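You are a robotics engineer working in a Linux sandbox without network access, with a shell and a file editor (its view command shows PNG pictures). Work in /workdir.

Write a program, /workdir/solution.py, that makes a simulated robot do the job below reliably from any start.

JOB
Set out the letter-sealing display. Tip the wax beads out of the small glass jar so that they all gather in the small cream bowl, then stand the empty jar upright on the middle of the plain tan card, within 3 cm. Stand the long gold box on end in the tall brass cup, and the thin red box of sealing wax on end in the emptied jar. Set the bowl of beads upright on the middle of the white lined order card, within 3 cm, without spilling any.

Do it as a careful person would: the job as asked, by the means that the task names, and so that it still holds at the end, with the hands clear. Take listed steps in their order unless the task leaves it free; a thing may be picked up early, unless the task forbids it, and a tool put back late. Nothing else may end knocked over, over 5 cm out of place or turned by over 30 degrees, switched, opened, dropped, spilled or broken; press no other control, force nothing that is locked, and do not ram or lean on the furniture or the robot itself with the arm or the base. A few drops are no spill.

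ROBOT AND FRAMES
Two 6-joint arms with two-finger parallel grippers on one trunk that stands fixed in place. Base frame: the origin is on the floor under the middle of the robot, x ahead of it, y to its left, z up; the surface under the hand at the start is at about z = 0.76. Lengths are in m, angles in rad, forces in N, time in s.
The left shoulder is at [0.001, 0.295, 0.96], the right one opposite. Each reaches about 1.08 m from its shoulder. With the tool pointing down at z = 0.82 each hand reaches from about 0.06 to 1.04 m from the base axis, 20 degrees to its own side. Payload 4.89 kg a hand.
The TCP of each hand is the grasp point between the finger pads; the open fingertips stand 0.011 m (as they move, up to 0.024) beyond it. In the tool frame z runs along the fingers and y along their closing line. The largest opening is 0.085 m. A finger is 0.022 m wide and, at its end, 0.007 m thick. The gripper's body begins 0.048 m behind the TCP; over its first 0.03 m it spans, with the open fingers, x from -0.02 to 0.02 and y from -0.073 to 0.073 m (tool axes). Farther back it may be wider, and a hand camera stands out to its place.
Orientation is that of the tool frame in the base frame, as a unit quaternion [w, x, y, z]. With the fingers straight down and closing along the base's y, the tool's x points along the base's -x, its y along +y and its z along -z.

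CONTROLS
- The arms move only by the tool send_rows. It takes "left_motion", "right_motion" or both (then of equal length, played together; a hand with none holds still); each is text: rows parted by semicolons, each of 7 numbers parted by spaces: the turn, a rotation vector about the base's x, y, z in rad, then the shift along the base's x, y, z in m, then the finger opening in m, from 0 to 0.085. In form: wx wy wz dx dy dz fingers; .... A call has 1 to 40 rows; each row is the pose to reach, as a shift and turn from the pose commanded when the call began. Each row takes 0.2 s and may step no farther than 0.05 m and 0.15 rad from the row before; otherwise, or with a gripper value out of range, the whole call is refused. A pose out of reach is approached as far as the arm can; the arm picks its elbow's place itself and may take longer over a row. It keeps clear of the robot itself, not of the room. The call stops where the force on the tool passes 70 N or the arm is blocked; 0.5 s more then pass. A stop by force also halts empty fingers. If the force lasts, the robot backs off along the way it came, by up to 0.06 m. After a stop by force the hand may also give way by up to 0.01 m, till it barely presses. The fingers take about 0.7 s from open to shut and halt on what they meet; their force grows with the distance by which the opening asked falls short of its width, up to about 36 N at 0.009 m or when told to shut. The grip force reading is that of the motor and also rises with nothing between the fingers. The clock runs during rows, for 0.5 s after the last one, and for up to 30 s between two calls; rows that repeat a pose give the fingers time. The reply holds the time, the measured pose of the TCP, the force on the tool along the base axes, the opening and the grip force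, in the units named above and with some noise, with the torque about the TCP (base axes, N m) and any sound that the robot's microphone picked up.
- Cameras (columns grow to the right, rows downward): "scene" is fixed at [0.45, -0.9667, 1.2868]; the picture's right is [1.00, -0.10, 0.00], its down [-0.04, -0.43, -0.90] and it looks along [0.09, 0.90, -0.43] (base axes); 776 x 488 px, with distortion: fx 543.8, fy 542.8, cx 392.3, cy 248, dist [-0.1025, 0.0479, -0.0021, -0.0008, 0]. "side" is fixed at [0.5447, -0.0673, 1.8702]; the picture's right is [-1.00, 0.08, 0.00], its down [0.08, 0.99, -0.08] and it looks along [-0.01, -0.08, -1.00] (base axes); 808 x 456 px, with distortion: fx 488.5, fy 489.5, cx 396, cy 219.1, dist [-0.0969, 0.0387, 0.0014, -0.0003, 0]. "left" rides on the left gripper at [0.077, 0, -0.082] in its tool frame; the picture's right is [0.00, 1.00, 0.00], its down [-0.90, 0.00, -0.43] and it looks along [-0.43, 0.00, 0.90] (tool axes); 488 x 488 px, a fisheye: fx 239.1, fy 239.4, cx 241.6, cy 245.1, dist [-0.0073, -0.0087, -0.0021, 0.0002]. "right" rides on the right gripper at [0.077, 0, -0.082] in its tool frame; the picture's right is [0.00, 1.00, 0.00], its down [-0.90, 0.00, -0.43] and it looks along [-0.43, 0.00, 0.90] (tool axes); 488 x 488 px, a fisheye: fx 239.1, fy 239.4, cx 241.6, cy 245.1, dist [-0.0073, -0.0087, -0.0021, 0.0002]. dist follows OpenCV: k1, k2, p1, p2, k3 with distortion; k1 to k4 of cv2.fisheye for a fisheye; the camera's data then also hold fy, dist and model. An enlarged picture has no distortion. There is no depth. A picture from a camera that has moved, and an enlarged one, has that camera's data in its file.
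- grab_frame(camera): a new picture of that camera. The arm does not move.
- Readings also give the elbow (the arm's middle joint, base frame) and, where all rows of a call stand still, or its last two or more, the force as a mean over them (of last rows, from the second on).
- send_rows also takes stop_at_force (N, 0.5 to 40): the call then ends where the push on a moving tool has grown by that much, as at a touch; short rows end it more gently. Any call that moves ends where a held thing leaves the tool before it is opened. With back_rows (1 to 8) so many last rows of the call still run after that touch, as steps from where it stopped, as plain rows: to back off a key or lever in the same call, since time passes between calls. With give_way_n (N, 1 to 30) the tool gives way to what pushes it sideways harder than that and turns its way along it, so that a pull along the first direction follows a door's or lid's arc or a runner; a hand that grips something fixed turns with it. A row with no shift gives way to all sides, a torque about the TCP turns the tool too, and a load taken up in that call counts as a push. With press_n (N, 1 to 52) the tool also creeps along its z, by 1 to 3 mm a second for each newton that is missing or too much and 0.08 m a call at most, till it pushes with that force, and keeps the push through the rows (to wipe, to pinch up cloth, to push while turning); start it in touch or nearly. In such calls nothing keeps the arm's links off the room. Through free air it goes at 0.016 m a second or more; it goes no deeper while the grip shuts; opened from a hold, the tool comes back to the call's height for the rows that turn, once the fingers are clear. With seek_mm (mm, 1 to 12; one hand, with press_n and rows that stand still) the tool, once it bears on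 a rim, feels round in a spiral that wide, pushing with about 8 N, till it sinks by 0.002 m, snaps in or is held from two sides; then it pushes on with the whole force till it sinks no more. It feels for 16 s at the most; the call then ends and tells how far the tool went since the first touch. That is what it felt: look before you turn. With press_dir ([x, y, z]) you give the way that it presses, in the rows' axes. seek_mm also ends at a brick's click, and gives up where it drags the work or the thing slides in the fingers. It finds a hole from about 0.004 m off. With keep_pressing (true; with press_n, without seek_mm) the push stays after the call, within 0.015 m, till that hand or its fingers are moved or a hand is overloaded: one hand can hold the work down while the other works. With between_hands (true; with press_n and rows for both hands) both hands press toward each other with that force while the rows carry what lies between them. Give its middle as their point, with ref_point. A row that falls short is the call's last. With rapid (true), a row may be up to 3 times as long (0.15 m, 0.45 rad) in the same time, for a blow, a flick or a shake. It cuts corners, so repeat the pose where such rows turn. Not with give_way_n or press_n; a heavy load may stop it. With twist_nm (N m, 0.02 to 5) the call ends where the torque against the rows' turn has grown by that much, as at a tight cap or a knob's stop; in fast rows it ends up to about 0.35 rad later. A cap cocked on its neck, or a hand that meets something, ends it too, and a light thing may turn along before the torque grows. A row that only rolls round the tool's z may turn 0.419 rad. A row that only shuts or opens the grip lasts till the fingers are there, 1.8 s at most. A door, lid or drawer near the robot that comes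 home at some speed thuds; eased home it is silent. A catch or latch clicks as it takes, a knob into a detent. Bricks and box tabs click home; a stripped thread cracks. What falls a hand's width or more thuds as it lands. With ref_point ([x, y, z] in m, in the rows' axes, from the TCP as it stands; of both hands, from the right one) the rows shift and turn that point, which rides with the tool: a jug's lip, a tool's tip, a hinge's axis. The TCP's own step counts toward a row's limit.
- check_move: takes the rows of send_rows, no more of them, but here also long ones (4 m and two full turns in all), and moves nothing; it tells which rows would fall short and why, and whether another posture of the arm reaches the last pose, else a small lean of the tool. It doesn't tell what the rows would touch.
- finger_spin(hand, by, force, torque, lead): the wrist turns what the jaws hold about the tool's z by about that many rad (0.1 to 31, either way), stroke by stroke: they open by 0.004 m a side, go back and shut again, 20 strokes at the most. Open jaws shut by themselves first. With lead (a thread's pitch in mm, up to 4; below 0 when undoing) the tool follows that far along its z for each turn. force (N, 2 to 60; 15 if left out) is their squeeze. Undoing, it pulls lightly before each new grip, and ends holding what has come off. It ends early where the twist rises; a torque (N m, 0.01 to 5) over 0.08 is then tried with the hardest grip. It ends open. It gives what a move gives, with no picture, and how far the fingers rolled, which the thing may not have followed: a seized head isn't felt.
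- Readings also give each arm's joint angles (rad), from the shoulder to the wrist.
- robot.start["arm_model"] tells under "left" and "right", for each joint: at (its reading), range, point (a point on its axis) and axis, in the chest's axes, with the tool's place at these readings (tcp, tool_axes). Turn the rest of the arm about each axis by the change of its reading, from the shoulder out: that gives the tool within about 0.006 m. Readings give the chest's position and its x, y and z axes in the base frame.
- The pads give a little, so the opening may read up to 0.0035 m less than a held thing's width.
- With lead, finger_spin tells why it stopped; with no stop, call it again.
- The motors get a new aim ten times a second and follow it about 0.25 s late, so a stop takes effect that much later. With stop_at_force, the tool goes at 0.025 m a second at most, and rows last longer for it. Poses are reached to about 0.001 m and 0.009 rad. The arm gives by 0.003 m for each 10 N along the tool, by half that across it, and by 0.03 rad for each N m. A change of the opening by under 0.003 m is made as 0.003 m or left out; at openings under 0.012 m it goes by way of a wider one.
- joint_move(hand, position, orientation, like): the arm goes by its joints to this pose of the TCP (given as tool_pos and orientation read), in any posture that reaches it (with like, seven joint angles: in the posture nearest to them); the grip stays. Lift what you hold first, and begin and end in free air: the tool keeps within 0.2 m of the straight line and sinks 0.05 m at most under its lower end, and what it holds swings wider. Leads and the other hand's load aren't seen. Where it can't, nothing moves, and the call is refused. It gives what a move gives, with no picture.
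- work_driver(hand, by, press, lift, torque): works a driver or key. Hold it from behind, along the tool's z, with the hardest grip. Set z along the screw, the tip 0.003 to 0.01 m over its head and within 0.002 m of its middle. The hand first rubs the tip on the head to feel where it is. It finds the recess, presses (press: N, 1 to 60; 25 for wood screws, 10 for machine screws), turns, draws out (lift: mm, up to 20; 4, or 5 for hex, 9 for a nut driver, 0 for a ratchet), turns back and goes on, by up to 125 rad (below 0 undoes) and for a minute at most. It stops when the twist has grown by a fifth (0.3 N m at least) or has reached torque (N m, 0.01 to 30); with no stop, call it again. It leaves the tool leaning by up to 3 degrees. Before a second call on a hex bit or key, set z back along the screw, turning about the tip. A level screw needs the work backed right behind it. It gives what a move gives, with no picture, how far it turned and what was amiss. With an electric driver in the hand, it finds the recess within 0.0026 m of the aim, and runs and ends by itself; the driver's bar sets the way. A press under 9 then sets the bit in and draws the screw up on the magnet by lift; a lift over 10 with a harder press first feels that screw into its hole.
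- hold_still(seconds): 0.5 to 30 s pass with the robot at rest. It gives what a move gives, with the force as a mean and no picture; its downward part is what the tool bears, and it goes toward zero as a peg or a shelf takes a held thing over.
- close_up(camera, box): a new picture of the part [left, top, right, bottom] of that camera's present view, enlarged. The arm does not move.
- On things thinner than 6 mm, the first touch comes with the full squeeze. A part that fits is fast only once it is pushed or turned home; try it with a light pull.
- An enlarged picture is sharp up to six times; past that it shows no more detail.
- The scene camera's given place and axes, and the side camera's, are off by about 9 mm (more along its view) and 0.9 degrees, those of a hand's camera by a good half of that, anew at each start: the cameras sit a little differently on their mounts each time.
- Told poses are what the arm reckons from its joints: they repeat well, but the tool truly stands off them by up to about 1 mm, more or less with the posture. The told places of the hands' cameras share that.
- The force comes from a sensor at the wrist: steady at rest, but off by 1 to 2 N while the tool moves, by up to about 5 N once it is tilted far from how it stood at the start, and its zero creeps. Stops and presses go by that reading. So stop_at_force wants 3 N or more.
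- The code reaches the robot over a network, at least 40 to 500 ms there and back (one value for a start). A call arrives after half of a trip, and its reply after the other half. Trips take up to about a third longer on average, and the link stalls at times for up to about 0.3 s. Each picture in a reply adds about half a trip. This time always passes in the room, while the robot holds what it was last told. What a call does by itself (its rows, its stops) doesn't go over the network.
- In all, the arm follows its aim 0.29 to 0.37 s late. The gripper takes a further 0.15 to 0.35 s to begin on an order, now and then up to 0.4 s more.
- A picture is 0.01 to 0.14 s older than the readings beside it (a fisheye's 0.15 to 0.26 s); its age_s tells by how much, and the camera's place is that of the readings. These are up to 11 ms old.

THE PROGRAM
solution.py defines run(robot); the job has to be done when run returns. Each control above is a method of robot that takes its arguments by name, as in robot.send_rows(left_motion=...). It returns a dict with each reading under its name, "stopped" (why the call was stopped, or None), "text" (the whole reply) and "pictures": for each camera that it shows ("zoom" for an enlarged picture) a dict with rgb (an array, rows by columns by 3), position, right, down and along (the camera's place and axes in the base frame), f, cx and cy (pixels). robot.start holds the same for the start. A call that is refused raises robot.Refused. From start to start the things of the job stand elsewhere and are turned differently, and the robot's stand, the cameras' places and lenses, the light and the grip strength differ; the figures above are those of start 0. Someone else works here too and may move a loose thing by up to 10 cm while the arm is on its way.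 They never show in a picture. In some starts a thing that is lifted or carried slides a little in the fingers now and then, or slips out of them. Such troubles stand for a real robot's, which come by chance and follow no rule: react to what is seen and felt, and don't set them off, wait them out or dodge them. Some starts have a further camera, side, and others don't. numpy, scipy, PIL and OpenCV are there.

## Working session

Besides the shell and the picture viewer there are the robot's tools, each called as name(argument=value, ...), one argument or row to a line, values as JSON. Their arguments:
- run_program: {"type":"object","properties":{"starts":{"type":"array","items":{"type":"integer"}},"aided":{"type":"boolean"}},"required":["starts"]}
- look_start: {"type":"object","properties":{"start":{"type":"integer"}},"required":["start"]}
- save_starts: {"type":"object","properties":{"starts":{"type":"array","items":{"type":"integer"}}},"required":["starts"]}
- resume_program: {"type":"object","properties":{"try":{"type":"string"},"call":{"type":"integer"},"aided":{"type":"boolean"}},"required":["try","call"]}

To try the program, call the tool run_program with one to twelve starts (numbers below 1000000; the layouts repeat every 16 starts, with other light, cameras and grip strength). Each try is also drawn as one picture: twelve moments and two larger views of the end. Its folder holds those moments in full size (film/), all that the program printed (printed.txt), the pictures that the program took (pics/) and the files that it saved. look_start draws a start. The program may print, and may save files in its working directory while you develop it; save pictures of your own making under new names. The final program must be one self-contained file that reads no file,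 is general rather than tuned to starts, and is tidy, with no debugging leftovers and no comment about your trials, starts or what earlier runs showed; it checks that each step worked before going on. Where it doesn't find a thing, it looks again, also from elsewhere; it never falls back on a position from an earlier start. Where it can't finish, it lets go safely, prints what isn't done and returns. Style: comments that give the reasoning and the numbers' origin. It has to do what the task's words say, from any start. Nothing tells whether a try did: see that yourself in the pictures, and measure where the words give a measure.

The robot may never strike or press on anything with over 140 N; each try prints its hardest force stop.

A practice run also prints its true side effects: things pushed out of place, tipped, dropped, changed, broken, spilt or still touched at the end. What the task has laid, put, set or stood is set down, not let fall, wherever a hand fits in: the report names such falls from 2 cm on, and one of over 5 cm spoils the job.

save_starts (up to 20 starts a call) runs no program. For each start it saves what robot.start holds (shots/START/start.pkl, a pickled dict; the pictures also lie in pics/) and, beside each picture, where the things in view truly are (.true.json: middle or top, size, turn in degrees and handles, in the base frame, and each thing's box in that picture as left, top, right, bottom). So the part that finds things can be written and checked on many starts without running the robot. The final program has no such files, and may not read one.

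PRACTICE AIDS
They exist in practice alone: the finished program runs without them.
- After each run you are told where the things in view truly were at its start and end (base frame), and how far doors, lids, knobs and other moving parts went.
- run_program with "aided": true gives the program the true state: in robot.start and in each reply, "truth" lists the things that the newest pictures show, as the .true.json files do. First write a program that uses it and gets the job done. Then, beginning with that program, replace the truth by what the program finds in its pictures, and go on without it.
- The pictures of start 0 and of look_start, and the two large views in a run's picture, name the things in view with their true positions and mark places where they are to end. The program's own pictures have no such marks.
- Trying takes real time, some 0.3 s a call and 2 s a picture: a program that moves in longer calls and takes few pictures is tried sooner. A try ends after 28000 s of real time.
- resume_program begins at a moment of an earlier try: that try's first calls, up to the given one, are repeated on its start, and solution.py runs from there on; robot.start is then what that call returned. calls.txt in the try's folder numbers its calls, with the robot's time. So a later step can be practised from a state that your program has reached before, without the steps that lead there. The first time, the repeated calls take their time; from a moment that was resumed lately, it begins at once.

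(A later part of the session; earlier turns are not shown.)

View /workdir/v/a.png

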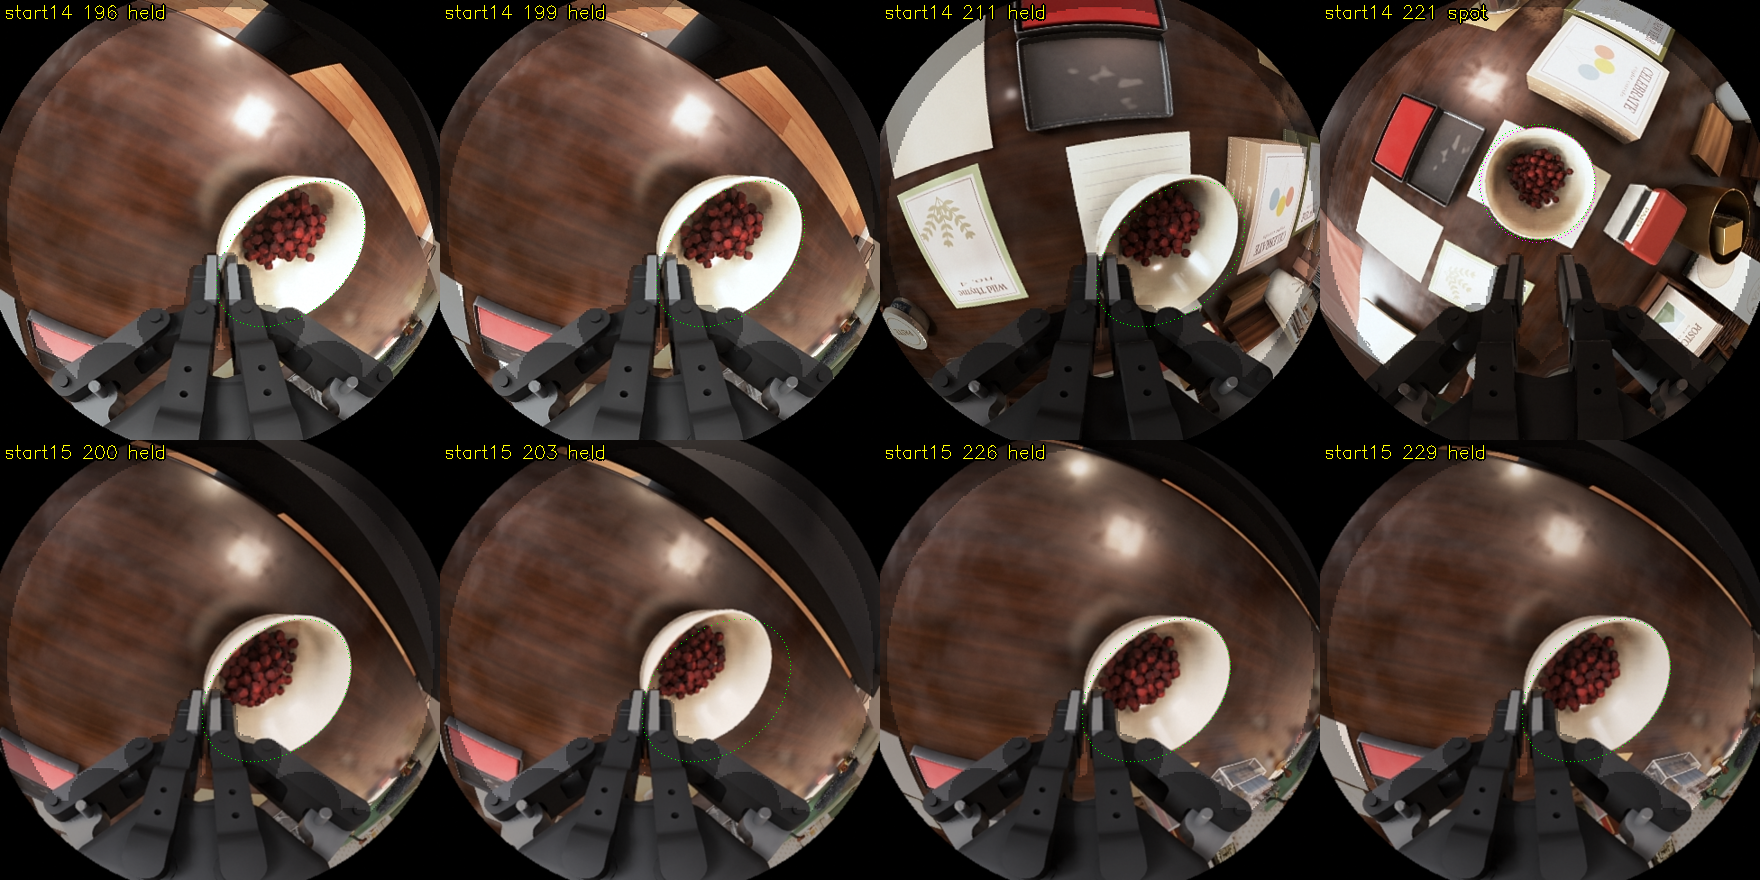

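```bash
cd /workdir; wc -l dev/*; cat dev/p5_job.py
```

```text
   37 dev/base0.py
   55 dev/dbg.py
   19 dev/e1.py
   30 dev/e2.py
   20 dev/e3.py
   45 dev/p0_head.py
  157 dev/p1_arm.py
  242 dev/p2_view.py
  372 dev/p3_find.py
  217 dev/p4_plan.py
  519 dev/p5_job.py
 1713 total


# ---------------------------------------------------------------- the job

KINDS = {"jar": [JAR], "bowl": [BOWL], "cup": [CUP], "tan card": [TAN_CARD], "order card": [ORDER_CARD],
         "gold box": GOLD_BOX, "red box": RED_BOX}
# What goes where, in the order asked; the jar is emptied on its way.
STEPS = {"jar": "tan card", "gold box": "cup", "red box": "jar", "bowl": "order card"}

# Where the right hand's camera looks over the table from (the left one's is mirrored): its place, the
# hand's heading and lean in degrees, and whether the camera is on top. The turns between the views
# are what shows how the camera sits.
SURVEY = [((0.36, -0.25, 1.14), 0, 0, False), ((0.42, -0.04, 1.12), 20, 0, False),
          ((0.60, -0.20, 1.12), 0, 8, False), ((0.60, -0.06, 1.12), -70, 20, True),
          ((0.84, -0.08, 1.10), -10, 32, True), ((0.86, -0.22, 1.10), 45, 32, True),
          ((0.76, -0.14, 1.12), 70, 25, True), ((0.68, -0.34, 1.12), 90, 25, True),
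          ((0.50, -0.36, 1.12), 110, 25, True)]


def cheapest(options):
    return min(options, key=lambda option: option[0])


class Job:
    def __init__(self, robot):
        self.arms = [Arm(robot, side) for side in ("right", "left")]
        self.relief = None
        self.things = {}  # by name, where each thing stands or last stood
        self.lost = set()  # those that have to be looked for before going on
        self.boxed = set()  # the boxes that stand in their vessels
        self.held = None  # the name of what is in a hand
        self.panel = None  # how wide the face of a held box shows
        self.mishaps = 0  # since it was taken
        self.poured = False

    def contents(self, vessel):
        return [box for box in self.boxed if STEPS[box] == vessel]

    def place(self, name, thing):
        for box in self.contents(name):
            self.things[box] = self.things[box].moved(thing.top - self.things[name].top)
        self.things[name] = thing

    # ---- moving about

    def other(self, arm):
        return self.arms[arm is self.arms[0]]

    def space(self, arm, *without):
        without = (*without, self.held, *self.contents(self.held))
        things = [thing for name, thing in self.things.items() if name not in without and thing.kind.height > 0.005]
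        wall = max([0.97] + [thing.top[0] for thing in self.things.values()]) + 0.035
        return Space(arm, self.other(arm), self.relief, things, wall)

    def park(self, arm):
        if norm(arm.p - parked(arm)[0]) > 0.01:
            arm.go(self.space(arm).route(parked(arm)))
            arm.trail = []

    def travel(self, arm, goal):
        """Take an empty hand through free air; the other arm makes way first."""
        self.park(self.other(arm))
        arm.go(self.space(arm).route(goal))
        arm.trail = []

    # ---- looking

    def survey(self):
        """Look the table over with both hands, to find the things and what stands in the way."""
        views = []
        for arm in self.arms:
            own = []
            for place, heading, lean, camera_up in SURVEY:
                R = leaning(rad(heading) * arm.mirror[1], rad(lean), camera_up)
                self.travel(arm, (np.array(place) * arm.mirror - R @ arm.camera[0], R))
                own.append(arm.look())
            arm.mount = calibrate(own)
            views += own
        self.take_in(views)

    def take_in(self, views):
        for name, kinds in KINDS.items():
            score, self.things[name] = find(kinds, views)
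            if score < CERTAIN:
                self.lost.add(name)
            #DBG
            note("found", name, self.things[name], score=score)
            #END
        self.relief = Relief(views, [thing for name, thing in self.things.items() if name not in self.lost])

    def watch(self, place, earlier=()):
        """Look down on a place with the hand that gets there best, from elsewhere than in earlier views."""
        options = []
        for arm in self.arms:
            space, balls = self.space(arm), hand_balls(OPEN)
            for heading, lean, back, rise in product(HEADINGS[::2], rad([0, 15, 30]), (0, 0.07, 0.14), (0, 0.05, 0.1)):
                R = leaning(heading, lean, True)
                eye = np.array([*place[:2], TABLE + 0.26 + rise]) - back * level(heading)
                pose = eye - R @ arm.camera[0], R
                cost = 5 * back + 3 * rise + norm(pose[0] - arm.p) + space.detour(pose, arm.pose)
                cost += sum(2 * np.exp(-norm(eye - view.eye) / 0.05) for view in earlier)
                options.append((cost + space.risk([pose], balls), arm, pose))
        _, arm, pose = cheapest(options)
        self.travel(arm, pose)
        return arm.look()

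    def seek(self, name):
        """Look for a thing over the place where it was last, then round that place, then all over the table."""
        last, views, before = self.things[name].top, [], None
        around = [last, last] + [last + 0.12 * level(heading) for heading in rad([180, 270, 90, 0])]
        for place in around + list(product((0.35, 0.6, 0.85), (-0.3, 0, 0.3))):
            views.append(self.watch(place, views))
            score, thing = find(KINDS[name], views, last if len(views) <= len(around) else None, 0.2)
            #DBG
            note("seek", name, thing, views[-1], score=score)
            #END
            # A fair match will do once a further view bears it out, unless something else is known to stand there.
            fair = score > SURE and before is not None and track(before, views[-1]) and thing.apart(before) < 0.005
            if score > CERTAIN or (fair and (thing.kind.round or self.relief.gap(thing.top) > 0)):
                self.place(name, thing)
                self.relief.leave_out([thing])
                self.lost.remove(name)
                return
            before = thing
        raise Trouble(f"the {name} isn't to be seen")

    def spot(self, view, name):
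        """Look for a thing where it was, else near there; returns how far it has moved, None if it isn't seen."""
        last = self.things[name]
        thing, score = track(last, view), 1.0
        if thing is None:
            score, thing = find(KINDS[name], [view], last.top)
        #DBG
        note("spot", name, thing, view, last, score=score)
        #END
        if score < (SURE if last.kind.round else CERTAIN):
            return None
        moved = thing.apart(last) if thing.kind is last.kind else np.inf
        if moved > 0.01:
            self.relief.leave_out([thing])
        # Seen from the side a place is only good to about 4 mm, less than from above.
        sight = view.eye - thing.top
        if moved > 0.005 or sight[2] > 0.75 * norm(sight):
            self.place(name, thing)
        return moved

    def check_load(self, arm):
        """Measure how the load lies in the fingers now; returns the view, with the load masked out."""
        view = arm.look()
        if not arm.holding():
            raise Trouble(f"the {self.held} slipped out of the fingers")
        tool = view.tool_at, view.tool_axes
        load = arm.load.carried(*tool)
        if load.kind is JAR:
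            load = settled(load, view, self.poured)
        elif not load.kind.round:
            box, (length, width) = arm.grip.load.carried(*tool), load.kind.size
            corners = np.array(list(product((-0.15 * length, length / 2 + 0.025), (-0.8 * width, 0.8 * width), [0])))
            near = arm.close_up(view.pixel(box.world(corners)))
            found = stripe(box, near, self.panel or 0.85 * width)
            if found:
                # At the first look the box still lies on the table, so the face shows at its true size.
                self.panel = self.panel or found[1].mean()
                load = from_stripe(box, near, *found, self.panel)
            #DBG
            note("zoom", None, load, near, box, score=stripe.last[2] if found else -1, panel=self.panel)
            #END
        #DBG
        note("held", None, load, view, arm.load.carried(*tool))
        #END
        arm.load = load.in_hand(*tool)
        view.mask(arm.load)
        return view

    # ---- choosing

    def best_pour(self, space, load, near=None):
        """(cost, heading) of the best way to pour; the shorter the full jar's way there, the better."""
        balls = np.vstack([hand_balls(0.064), load.balls(0.03, 0.002)])
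        ways = [(heading, pouring(load, self.things["bowl"], heading, POUR[:, 0])) for heading in HEADINGS]
        return cheapest((space.risk(poses, balls) + space.detour(poses[0], near)
                         + 4 * norm(poses[0][0] - self.things["jar"].top), heading) for heading, poses in ways)

    def best_stand(self, space, grip, load, target, near=None):
        """(cost, heading) of the best way to stand a load on or in its target, and to get away again."""
        balls = hand_balls(grip.opening)
        options = []
        for heading in HEADINGS:
            p, R = standing(load, target, heading)
            hang = options[0][2] if options else sinking(load, target, heading, grip.width)[2]
            poses = grip.way_out(p + hang * UP, R)
            options.append((space.risk(poses, balls) + space.detour(poses[0], near) + (hang / 0.008) ** 2, heading, hang))
        return cheapest(options)[:2]

    def best_grasp(self, name, choice, later):
        """(cost, arm, grip, the thing turned to suit) of the best way to take a thing, from a choice of grips.

        later(arm, grip) gives the cost of what is to follow, and the pose at which that begins.
        """
        thing, options = self.things[name], []
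        for arm in self.arms:
            space = self.space(arm, name)
            for grip in choice:
                balls = hand_balls(grip.opening)
                ways = [(grip.cost + space.risk(grip.poses(spun), balls), spun) for spun in spins(thing)]
                options.append((cheapest(ways)[0], arm, grip, space, ways))
        best = (np.inf, None, None, None)
        for least, arm, grip, space, ways in sorted(options, key=lambda option: option[0]):
            if least < best[0]:
                rest, pose = later(arm, grip)
                best = cheapest([best] + [(cost + rest + space.detour(grip.poses(spun)[-1], pose), arm, grip, spun)
                                          for cost, spun in ways])
        return best

    def any_grasp(self, name):
        """The best way to take a box that will barely leave the table, for which nearly any grip will do."""
        choice = box_grips(self.things[name].kind, (0.003, 0.008, 0.02, 0.035, 0.05), (-12, 0, 15, 30))
        return self.best_grasp(name, choice, lambda arm, grip: (0.0, None))

    def to_stand(self, name, target):
        def later(arm, grip):
            cost, heading = self.best_stand(self.space(arm, name, target), grip, grip.load, self.things[target])
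            return cost, standing(grip.load, self.things[target], heading)
        return later

    def to_pour(self, arm, grip):
        cost, heading = self.best_pour(self.space(arm, "jar", "bowl"), grip.load)
        cost += self.to_stand("jar", "tan card")(arm, grip)[0]
        return cost, pouring(grip.load, self.things["bowl"], heading, [0])[0]

    def best_shift(self, arm, neighbour):
        """The best short, straight way for a held box to where it and its neighbour have room for a finger."""
        box, space, spaces = self.things[self.held], self.space(arm), [self.space(each) for each in self.arms]
        body, usual = box.balls(0.01, 0)[:, :3], box_grips(box.kind, [0.008], [29], [0.007], [0.023])[0]
        options = [(np.inf, np.zeros(3))]
        for heading, far in product(HEADINGS, (0.007, 0.012, 0.018, 0.025, 0.035, 0.05)):
            shift = far * level(heading)
            apart = neighbour.gap(body + shift).min()
            if apart > 0.021 and min(space.room(body + s * shift).min() for s in (0.5, 1)) > -0.002:
                now = space.risk([(arm.p + shift, arm.R)], hand_balls(arm.grip.release))
                later = min(each.risk(usual.poses(spun.moved(shift)), hand_balls(usual.opening))
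                            for each, spun in product(spaces, spins(box)))
                tight = np.exp(-space.room(body + shift).min() / 0.004) + 2 * np.exp((0.021 - apart) / 0.005)
                options.append((now / 2 + later + tight + 5 * far, shift))
        return cheapest(options)[1]

    # ---- handling

    def take(self, name, grasp):
        """Grasp a thing. It may be moved meanwhile, so look again at each stop on the way in."""
        cost, arm, grip, thing = grasp
        #DBG
        note("grasp", name, cost, arm, grip, thing)
        #END
        if cost == np.inf:
            self.lost.add(name)
            raise Trouble(f"there is no room to take the {name}")
        self.travel(arm, grip.poses(thing)[0])
        arm.fingers(grip.opening)
        for stop, pace in ((1, dict(speed=0.06)), (2, dict(speed=0.02, stop_at_force=4))):
            moved = self.spot(arm.look(), name)
            if moved is None or moved > 0.008:
                self.lost.add(name)
                raise Trouble(f"the {name} isn't where it was")
            thing = cheapest((norm(turn_of(spun.axes @ thing.axes.T)), spun) for spun in spins(self.things[name]))[1]
            arm.go([grip.poses(thing)[stop]], **pace)
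        width = arm.fingers(0)
        #DBG
        note("width", width, arm.read("grip_force"))
        #END
        if abs(width - grip.width) > 0.0035:
            arm.fingers(grip.opening)
            self.lost.add(name)
            raise Trouble(f"the fingers closed to {1000 * width:.0f} mm on the {name}")
        arm.opening = max(0.0, width - 0.01)
        arm.grip, arm.load, arm.trail = grip, grip.load, []
        self.things[name], self.held, self.panel, self.mishaps = thing, name, None, 0
        return arm

    def carry(self, arm, target, choose, hover):
        """Bring the load to its target in legs of some 12 cm, with a look at both after each.

        choose(space) gives the cost and heading of the best way to end; hover(heading) is where that begins.
        Returns that heading, and whether the target was seen from there.
        """
        heading, path = None, []
        for _ in range(12):
            load = arm.load
            moved = self.spot(self.check_load(arm), target)
            if heading is None or max(moved or 0, 2 * arm.load.apart(load)) > 0.01:
                (cost, heading), path = choose(self.space(arm, target)), []
                #DBG
                note("aim", target, cost, np.degrees(heading))
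                #END
                if cost == np.inf:
                    raise Trouble(f"there is no room at the {target}")
            p, R = hover(heading)
            if norm(p - arm.p) < 0.008 and norm(turn_of(R @ arm.R.T)) < 0.1:
                arm.go([(p, R)], speed=0.03, spin=0.2)
                return heading, moved is not None
            path = path or self.space(arm).route((p, R))
            legs = np.ceil(sum(norm(b[0] - a[0]) for a, b in zip(path, path[1:])) / 0.12 + 0.01)
            count = int(np.ceil(len(path) / legs))
            arm.go(path[:count], speed=0.1, spin=0.45)
            arm.trail, path = [], path[count:]
        raise Trouble(f"the {self.held} didn't get to the {target}")

    def lower(self, arm, p, R, beyond):
        """Sink to a pose and up to `beyond` past it, till the load is felt to touch; returns the height left."""
        if not arm.follow([(p + 0.006 * UP, R)], speed=0.02, stop_at_force=4):
            arm.follow([(p - beyond * UP, R)], speed=0.005, stop_at_force=3)
        #DBG
        note("down", arm.p[2] - p[2], arm.read("wrist_force"), arm.read("wrist_torque"))
        note("low", None, arm.load.carried(*arm.pose), arm.look())
        #END
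        if not arm.holding():
            raise Trouble(f"the {self.held} slipped out of the fingers")
        return arm.p[2] - p[2]

    def let_go(self, arm):
        grip = arm.grip
        self.place(self.held, arm.load.carried(*arm.pose))
        self.held = arm.grip = arm.load = None
        arm.fingers(grip.release)
        arm.follow(grip.way_out(*arm.pose)[1:], speed=0.04)
        arm.trail = []

    def put_back(self, arm):
        """Set the load down where it was taken from; with no way there, straight down."""
        name, origin = self.held, self.things[self.held]
        self.check_load(arm)
        p, R = origin.tool_pose(arm.load)
        try:
            arm.go(self.space(arm).route((p + (0.022 if origin.kind.round else 0.09) * UP, R)), speed=0.1, spin=0.45)
        except Trouble:
            p, R = arm.p - (arm.load.carried(*arm.pose).balls(0.02, 0)[:, 2].min() - TABLE) * UP, arm.R
        self.lower(arm, p, R, 0.006)
        self.let_go(arm)
        self.lost.add(name)

    def shift(self, name, grasp, neighbour):
        """Move a box a little aside."""
        arm = self.take(name, grasp)
        (p, R), shift = arm.pose, self.best_shift(arm, self.things[neighbour])
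        #DBG
        note("shift", shift)
        #END
        arm.go([(p + 0.004 * UP, R)], speed=0.02)
        arm.follow([(p + shift + 0.004 * UP, R)], speed=0.02, stop_at_force=4)
        arm.follow([(arm.p - 0.008 * UP, R)], speed=0.005, stop_at_force=3)
        self.let_go(arm)
        if self.spot(arm.look(), name) is None:
            self.lost.add(name)
            raise Trouble(f"the {name} isn't where it was put")

    def fetch(self, name, target):
        """Take a thing and lift it; beside a box, first make room for an open finger (14 mm and 5 mm of play)."""
        def plan():
            later = self.to_stand(name, target) if self.poured else self.to_pour
            return self.best_grasp(name, grips(self.things[name].kind), later)

        if name in ENDS:
            other, = set(ENDS) - {name}
            if self.things[name].gap(self.things[other].balls(0.01, 0)[:, :3]).min() < 0.019:
                self.shift(other, self.any_grasp(other), name)
            # A grasp costs about 4 more where the fingers have no play at all; then the box is first drawn out.
            if plan()[0] > self.any_grasp(name)[0] + 5:
                self.shift(name, self.any_grasp(name), other)
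        arm = self.take(name, plan())
        self.check_load(arm)
        # A vessel only has to clear the table; a box has to come out from between its neighbours.
        p, R = arm.pose
        rises = [0.055 * UP, 0.09 * UP - 0.03 * R[:, 2]] if name in ENDS else [0.022 * UP]
        arm.go([(p + rise, R) for rise in rises], speed=0.05)
        arm.trail = []
        return arm

    def pour(self, arm):
        way = lambda heading, first, last: pouring(arm.load, self.things["bowl"], heading, np.linspace(first, last, 13))
        heading, _ = self.carry(arm, "bowl", lambda space: self.best_pour(space, arm.load, arm.pose),
                                lambda heading: way(heading, 0, 0)[0])
        # At 45 degrees nothing runs out yet, and the camera looks straight down on the bowl.
        arm.go(way(heading, 0, 45), speed=0.06, spin=0.3)
        moved = self.spot(self.check_load(arm), "bowl")
        if moved is None or moved > 0.01:
            raise Trouble("the bowl isn't under the jar")
        arm.go(way(heading, 45, 125), speed=0.03, spin=0.1)
        arm.play([arm.pose] * 5)
        arm.go(way(heading, 125, 0), speed=0.08, spin=0.45)
        arm.trail = []
        self.poured = True

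    def put(self, arm, name, target):
        """Stand the load on or in its target, let go and draw back."""
        grip, is_box = arm.grip, name in ENDS

        def choose(space):
            return self.best_stand(space, grip, arm.load, self.things[target], arm.pose)

        def hover(heading):
            p, R = standing(arm.load, self.things[target], heading)
            return p + (self.things[target].kind.height + 0.015 if is_box else 0.022) * UP, R

        heading, seen = self.carry(arm, target, choose, hover)
        # The load may hide a card, which is checked afterwards; but no box goes down on a guess.
        if is_box and not seen:
            raise Trouble(f"the {target} isn't under the {name}")
        p, R, hang = sinking(arm.load, self.things[target], heading, grip.width)
        #DBG
        note("hang", hang)
        #END
        # Fingers that meet the rim a little early leave the box a short way to settle; a rim under the box does not.
        if self.lower(arm, p, R, 0.0 if hang > 0.002 else 0.004 if is_box else 0.012) + hang > 0.018:
            raise Trouble(f"the {name} didn't go down far enough")
        self.let_go(arm)
        if is_box:
            self.boxed.add(name)

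    def verify(self, name, target):
        """See from above that a step has come out right."""
        view = self.watch(self.things[target].top)
        vessel = target if name in ENDS else name
        if self.spot(view, vessel) is None:
            self.lost.add(vessel)
        elif name in ENDS:
            score, end = find([ENDS[name]], [view], self.things[vessel].top, 0.03)
            #DBG
            note("end", name, None, view, score=score)
            #END
            if score < 0.4:
                self.boxed.remove(name)
                self.lost.add(name)
        else:
            #DBG
            note("beads", name, beads(self.things[name], view))
            #END
            if name == "jar" and not self.contents(name) and beads(self.things[name], view) > 0.008:
                self.poured = False
            view.mask(self.things[name].in_hand(view.tool_at, view.tool_axes))
            if self.spot(view, target) is None:
                self.lost.add(target)

    # ---- the whole

    def undone(self):
        """The steps that are still to do; a vessel counts as placed within 2 of the 3 cm allowed."""
        def done(name, target):
            if name in ENDS:
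                return name in self.boxed
            return (self.poured and name != self.held and not self.lost & {name, target}
                    and norm(self.things[name].top[:2] - self.things[target].top[:2]) < 0.02)
        return [(name, target) for name, target in STEPS.items() if not done(name, target)]

    def advance(self):
        """Do what comes next, from whatever state things are in; returns whether the job is seen to be done."""
        arm = next((arm for arm in self.arms if arm.load), None)
        if self.relief is None:
            self.survey()
        elif arm and (self.lost or self.held != self.undone()[0][0]):
            self.put_back(arm)
        elif self.lost:
            self.seek(min(self.lost))
        elif self.undone():
            name, target = self.undone()[0]
            arm = arm or self.fetch(name, target)
            if not self.poured:
                self.pour(arm)
            self.put(arm, name, target)
            self.verify(name, target)
        else:
            # Someone may have moved a thing since it was set out.
            for name in ("gold box", "red box", "jar"):
                self.verify(name, STEPS[name])
            return not self.undone() and not self.lost
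        return False

    def recover(self):
        """After a mishap, get the hands back into free air and note what has to be looked for."""
        for arm in self.arms:
            if arm.load:
                #DBG
                note("mishap", self.held, arm.load.carried(*arm.pose), arm.look())
                note("width", arm.width, arm.read("grip_force"), arm.p)
                #END
                name = self.held
                arm.fingers(arm.opening)
                self.mishaps += 1
                if not arm.holding():
                    self.let_go(arm)
                    fell = self.things[name]
                    self.place(name, Thing(fell.kind, [*fell.top[:2], TABLE + fell.kind.height]))
                    self.lost.add(name)
                elif self.mishaps > 1:
                    self.lost.add(STEPS[name] if self.poured else "bowl")
            arm.back_out()

    def attempt(self, action, *arguments):
        try:
            return action(*arguments)
        except Trouble as trouble:
            print("Mishap:", trouble)
            #DBG
            note("TROUBLE", trouble)
            #END
            self.recover()
            return False


def run(robot):
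    job = Job(robot)
    # A job without mishaps takes 6 rounds; each mishap takes 2 to 4 more.
    done = any(job.attempt(job.advance) for _ in range(30))
    for arm in job.arms:
        if arm.load:
            job.attempt(job.put_back, arm)
        job.attempt(job.park, arm)
    if not done:
        left = ([] if job.poured else ["beads to bowl"]) + [f"{name} to {target}" for name, target in job.undone()]
        print("Not done:", ", ".join(left + [f"finding the {name}" for name in sorted(job.lost)]) or "the last check")
```

```bash
cd /workdir; cat dev/p4_plan.py
```

```text
# ---------------------------------------------------------------- keeping clear

def gaps(balls, others):
    """For each ball, the gap to the nearest of the others."""
    apart = norm(balls[..., :, None, :3] - others[..., None, :, :3], axis=-1)
    return (apart - others[..., None, :, 3]).min(-1) - balls[..., 3]


def parked(arm):
    """Where an arm waits while the other one works: high up, out at its own side."""
    return np.array([0.36, -0.52, 1.15]) * arm.mirror, leaning(0, 0, False)


class Space:
    """What one arm has to keep clear of: the table and what is on it, the wall and the robot itself."""

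    def __init__(self, arm, other, relief, things, wall):
        self.arm, self.relief, self.things, self.wall = arm, relief, things, wall
        self.other = np.vstack([other.solve(*parked(other))[1], placed(hand_balls(OPEN)[-9:], *parked(other))])

    def room(self, points):
        """How far points are from the things in the room."""
        x, z = points[..., 0], points[..., 2] - TABLE
        # The plate that carries the arms reaches to x = 0.17 and stands 0.04 m above the table.
        # Tall things along the wall rise out of the relief; until there is one, stay above its reach.
        found = [outside(x - 0.17, z - 0.04), outside(self.wall - x, 0.24 - z),
                 self.relief.gap(points) if self.relief else z - 0.18]
        return np.min(found + [thing.gap(points) for thing in self.things], axis=0)

    def risk(self, poses, balls, smooth=False):
        """Near 0 for poses with room to spare, about 1 where it gets tight, infinite where it can't be done."""
        solved = []
        for pose in poses:
            solved.append(self.arm.solve(*pose))
            if solved[-1] is None:
                return np.inf
        q, links = (np.array(part) for part in zip(*solved))
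        slack = self.arm.slack(q)
        # A jump of a joint means that it would have to pass through its limit.
        if slack < 0 or np.max(abs(np.diff(q, axis=0)), initial=0) > (0.7 if smooth else 2.5):
            return np.inf
        moving = np.concatenate([[placed(balls, *pose) for pose in poses], links[:, 7:]], axis=1)
        radius = moving[0, :, 3]
        gap = np.minimum(self.room(moving[..., :3]), moving[..., 2] - TABLE + 0.002) - radius
        large = radius > 0.01
        hand = large & (np.arange(len(radius)) < len(balls))
        gap[:, large] = np.minimum(gap[:, large], gaps(moving[:, large], self.other) - 0.02)
        own = min(gaps(moving[:, hand], links[:, :11]).min(), gaps(links[:, -3:], links[:, :6]).min())
        #DBG
        self.last = (slack, gap.min(0), own)
        #END
        # The relief is good to 4 mm: by that much a finger may seem to overlap it and still fit.
        if gap.min() < -0.004 or gap[:, large].min() < -0.001 or own < 0.008:
            return np.inf
        # Large parts are known less well and want more room: clear plastic hardly shows in the relief.
        return (np.exp(-gap[:, ~large].min() / 0.004) * 2 + np.exp(-gap[:, large].min() / 0.008) * 3
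                + np.exp(-gap[:, large].min() / 0.03) + np.exp(-own / 0.015) + 2 * np.exp(-slack / 0.1))

    def detour(self, pose, other):
        """A small cost for how far the joints have to turn between two poses."""
        ends = [self.arm.solve(*end) for end in (pose, other or pose)]
        return 0.1 * norm(ends[0][0] - ends[1][0]) if all(ends) else 0.0

    def route(self, goal):
        """The least roundabout of several arcs to a pose that has room all along.

        An upright load is only turned about the plumb line. Otherwise the wrist turns joint by joint,
        which keeps it inside its limits.
        """
        (p0, R0), (p1, R1), arm = self.arm.pose, goal, self.arm
        load = arm.load.balls(0.025, 0.002) if arm.load else NO_BALLS
        balls = np.vstack([hand_balls(arm.opening), load])
        upright = bool(arm.load and arm.load.kind.round)
        if arm.solve(p0, R0) is None or arm.solve(p1, R1) is None:
            raise Trouble(f"the {arm.side} arm doesn't reach that far")
        q0, q1 = arm.solve(p0, R0)[0], arm.solve(p1, R1)[0]
        shares = np.linspace(0, 1, int(8 + norm(p1 - p0) / 0.025 + abs(q1 - q0).max() / 0.25))[1:]
        if upright:
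            change = R1 @ R0.T
            yaw = np.arctan2(change[1, 0], change[0, 0])
            rest = turn_of(turn(-yaw * UP) @ change)
            turns = [[turn(s * angle * UP) @ turn(s * rest) @ R0 for s in shares]
                     for angle in (yaw, yaw - np.copysign(2 * np.pi, yaw))]
        else:
            turns = [[arm.axes_at(q0 + s * (q1 - q0)) for s in shares]]
        aside = level(np.arctan2(*(p1 - p0)[1::-1]) + np.pi / 2)
        # A vessel is carried low, so it rather goes round a thing than over it, be that early or late on its way.
        bulges = [(side, peak) for side in (-0.05, 0.05, -0.1, 0.1, -0.16, 0.16, -0.23, 0.23)
                  for peak in ((0.5, 0.25, 0.75) if upright else (0.5,))]
        arcs = sorted(((10 if upright else 1) * lift + abs(side) + 0.5 * k, lift, side, peak, k)
                      for lift in (0, 0.02, 0.04, 0.07, 0.11, 0.16) for k in range(len(turns))
                      for side, peak in [(0, 0.5)] + bulges)
        ends = self.risk([goal], balls) + min(self.risk([arm.pose], balls), 3)
        best, least = None, np.inf
        for detour, lift, side, peak, k in arcs:
            if detour + ends / 2 > least:
                break
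            out = side * np.sin(np.interp(shares, (0, peak, 1), (0, np.pi / 2, np.pi)))
            up = lift * np.interp(shares, (0, 0.25, 0.75, 1), (0, 1, 1, 0))
            places = p0 + np.column_stack([shares, out, up]) @ [p1 - p0, aside, UP]
            path = list(zip(places, turns[k]))
            cost = detour + max(self.risk(path, balls, smooth=True), ends / 2)
            if arm.load and cost < least:
                # A load may sag in the fingers, so it had better have nothing close under it either.
                under = np.array([placed(load, p - (0.012 if upright else 0.025) * UP, R)[:, :3] for p, R in path])
                steps = norm(np.diff(places, axis=0, prepend=[p0]), axis=1)
                cost += 3 * steps @ np.exp(-self.room(under).min(1).clip(0) / 0.01)
            if cost < least:
                best, least = path, cost
        if best is None:
            raise Trouble(f"the {arm.side} arm has no free way")
        return best


# ---------------------------------------------------------------- ways to hold, pour and set down

HEADINGS = rad(np.arange(0, 360, 12))
FLOOR = 0.004  # thickness of the jar's and the cup's bottom


class Grip:
    """A way to hold a kind of thing, given by the tool's pose in the thing's own frame."""

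    def __init__(self, kind, spot, axes, width, opening, way_in, cost=0.0):
        self.load = Thing(kind, np.zeros(3)).in_hand(np.array(spot), axes)
        self.width, self.opening, self.cost = width, opening, cost
        self.release = opening if kind.round else width + 0.007
        self.way_in = np.array(way_in) @ axes  # stops on the way, in the tool frame

    def poses(self, thing):
        p, R = thing.tool_pose(self.load)
        return [(p + R @ stop, R) for stop in self.way_in]

    def way_out(self, p, R):
        """The way from a load that was let go: back as the hand came, but straight up off a box in a vessel."""
        if self.load.kind.round:
            return [(p + R @ stop, R) for stop in self.way_in[::-1]]
        return [(p + rise * UP, R) for rise in (0, 0.05, 0.11)]


def grips(kind):
    if kind is JAR:
        # From the side, so that the jar can be tipped right over in front of the hand. The TCP stays
        # 5 mm short of the axis and 33 mm under the rim, which leaves the palm 8 mm of room.
        return [Grip(kind, (-0.005, 0, -0.033), leaning(0, rad(lean), True), 0.064, OPEN,
                     [(-0.05, 0, 0.09), (-0.025, 0, 0.05), (0, 0, 0)], cost) for lean, cost in ((60, 0), (52, 0.3))]
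    if kind is BOWL:
        # The bowl is wider than the jaws: pinch its wall, which leans out by 13 degrees near the rim.
        slope = turn(rad(13) * level(np.pi / 2))
        return [Grip(kind, (0.0555, 0, 0.0095), slope @ leaning(side, 0, False), 0.005, 0.022,
                     [(0.01, 0, 0.09), (0.006, 0, 0.027), (0, 0, 0)]) for side in (np.pi / 2, -np.pi / 2)]
    # A box is taken near one end, so that the fingers stay above the vessel's rim. The fingers lean
    # toward the other end; a quarter turn later they point forward and down, which reaches farthest.
    return box_grips(kind, (0.002, 0.008, 0.014, 0.024), (22, 29, 36, 43))


def box_grips(kind, insets, leans, spares=(0.0045, 0.008, 0.014), bites=(0.018, 0.023, 0.028)):
    """Grips across a box, by how far from its end they are, the fingers' lean in degrees, the spare
    opening on the way in, and how far the pads' lowest corners reach down the box's sides."""
    length, width = kind.size
    found = []
    for inset, lean, spare, bite in product(insets, rad(leans), spares, {min(b, kind.height - 0.002) for b in bites}):
        over = tip_reach(width) * np.cos(lean) + 0.011 * abs(np.sin(lean)) - bite
        cost = 2 * np.exp(-spare / 2 / 0.004) + 60 * (0.028 - bite) + 0.7 * np.exp(-inset / 0.008)
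        found.append(Grip(kind, (inset - length / 2, 0, over), leaning(0, lean, True), width, width + spare,
                          [(0, 0, 0.1), (0, 0, 0.045), (0, 0, 0)], cost))
    return found


def spins(thing):
    """The same thing, turned in all the ways that make no difference to it."""
    if thing.kind.round:
        return [Thing(thing.kind, thing.top, turn(heading * UP)) for heading in HEADINGS]
    return [thing.moved(0, angle * UP) for angle in (0, np.pi)]


# The pouring lip's way: tilt in degrees, distance short of the bowl's middle, height over its rim.
# The jar's flank passes 5 mm over the near rim, so the beads fall as little as they can.
POUR = np.array([(0, 0.075, 0.06), (25, 0.042, 0.05), (45, 0.024, 0.04), (60, 0.016, 0.029), (75, 0.014, 0.0165),
                 (90, 0.012, 0.006), (105, 0.012, 0.005), (125, 0.012, 0.006)])


def pouring(load, bowl, heading, tilts):
    """Tool poses that tip the jar over the bowl, away from the hand."""
    poses = []
    for tilt in tilts:
        short, over = (np.interp(tilt, POUR[:, 0], POUR[:, k]) for k in (1, 2))
        axes = turn(heading * UP) @ turn(rad(tilt) * level(np.pi / 2))
        lip = bowl.top - short * level(heading) + over * UP
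        poses.append(Thing(JAR, lip - 0.032 * axes[:, 0], axes).tool_pose(load))
    return poses


def standing(load, target, heading):
    """The tool pose at which its load stands on a card, or on end in a vessel."""
    kind = load.kind
    if kind.round:
        return Thing(kind, target.top + kind.height * UP, turn(heading * UP)).tool_pose(load)
    axes = turn(heading * UP) @ turn(np.pi / 2 * level(np.pi / 2))
    # The cup has room to stand the box 8 mm toward its far side, which lets the fingers in deeper.
    middle = target.top + (FLOOR - target.kind.height + kind.size[0] / 2) * UP
    aside = kind.height / 2 - (0.008 if target.kind is CUP else 0)
    return Thing(kind, middle + aside * axes[:, 2], axes).tool_pose(load)


def sinking(load, target, heading, width):
    """The lowest pose at which the hand stays 2 mm off a vessel's rim, and how far the load then hangs."""
    p, R = standing(load, target, heading)
    if load.kind.round:
        return p, R, 0.0
    hand, rim = placed(hand_balls(width + 0.007), p, R), target.world(target.kind.outline)
    flat = norm(hand[:, None, :2] - rim[:, :2], axis=-1).min(1)
    over = np.sqrt(np.maximum((hand[:, 3] + 0.002) ** 2 - flat ** 2, 0))
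    hang = max(0.0, np.max(np.where(over > 0, target.top[2] + over - hand[:, 2], 0)))
    return p + hang * UP, R, hang
```

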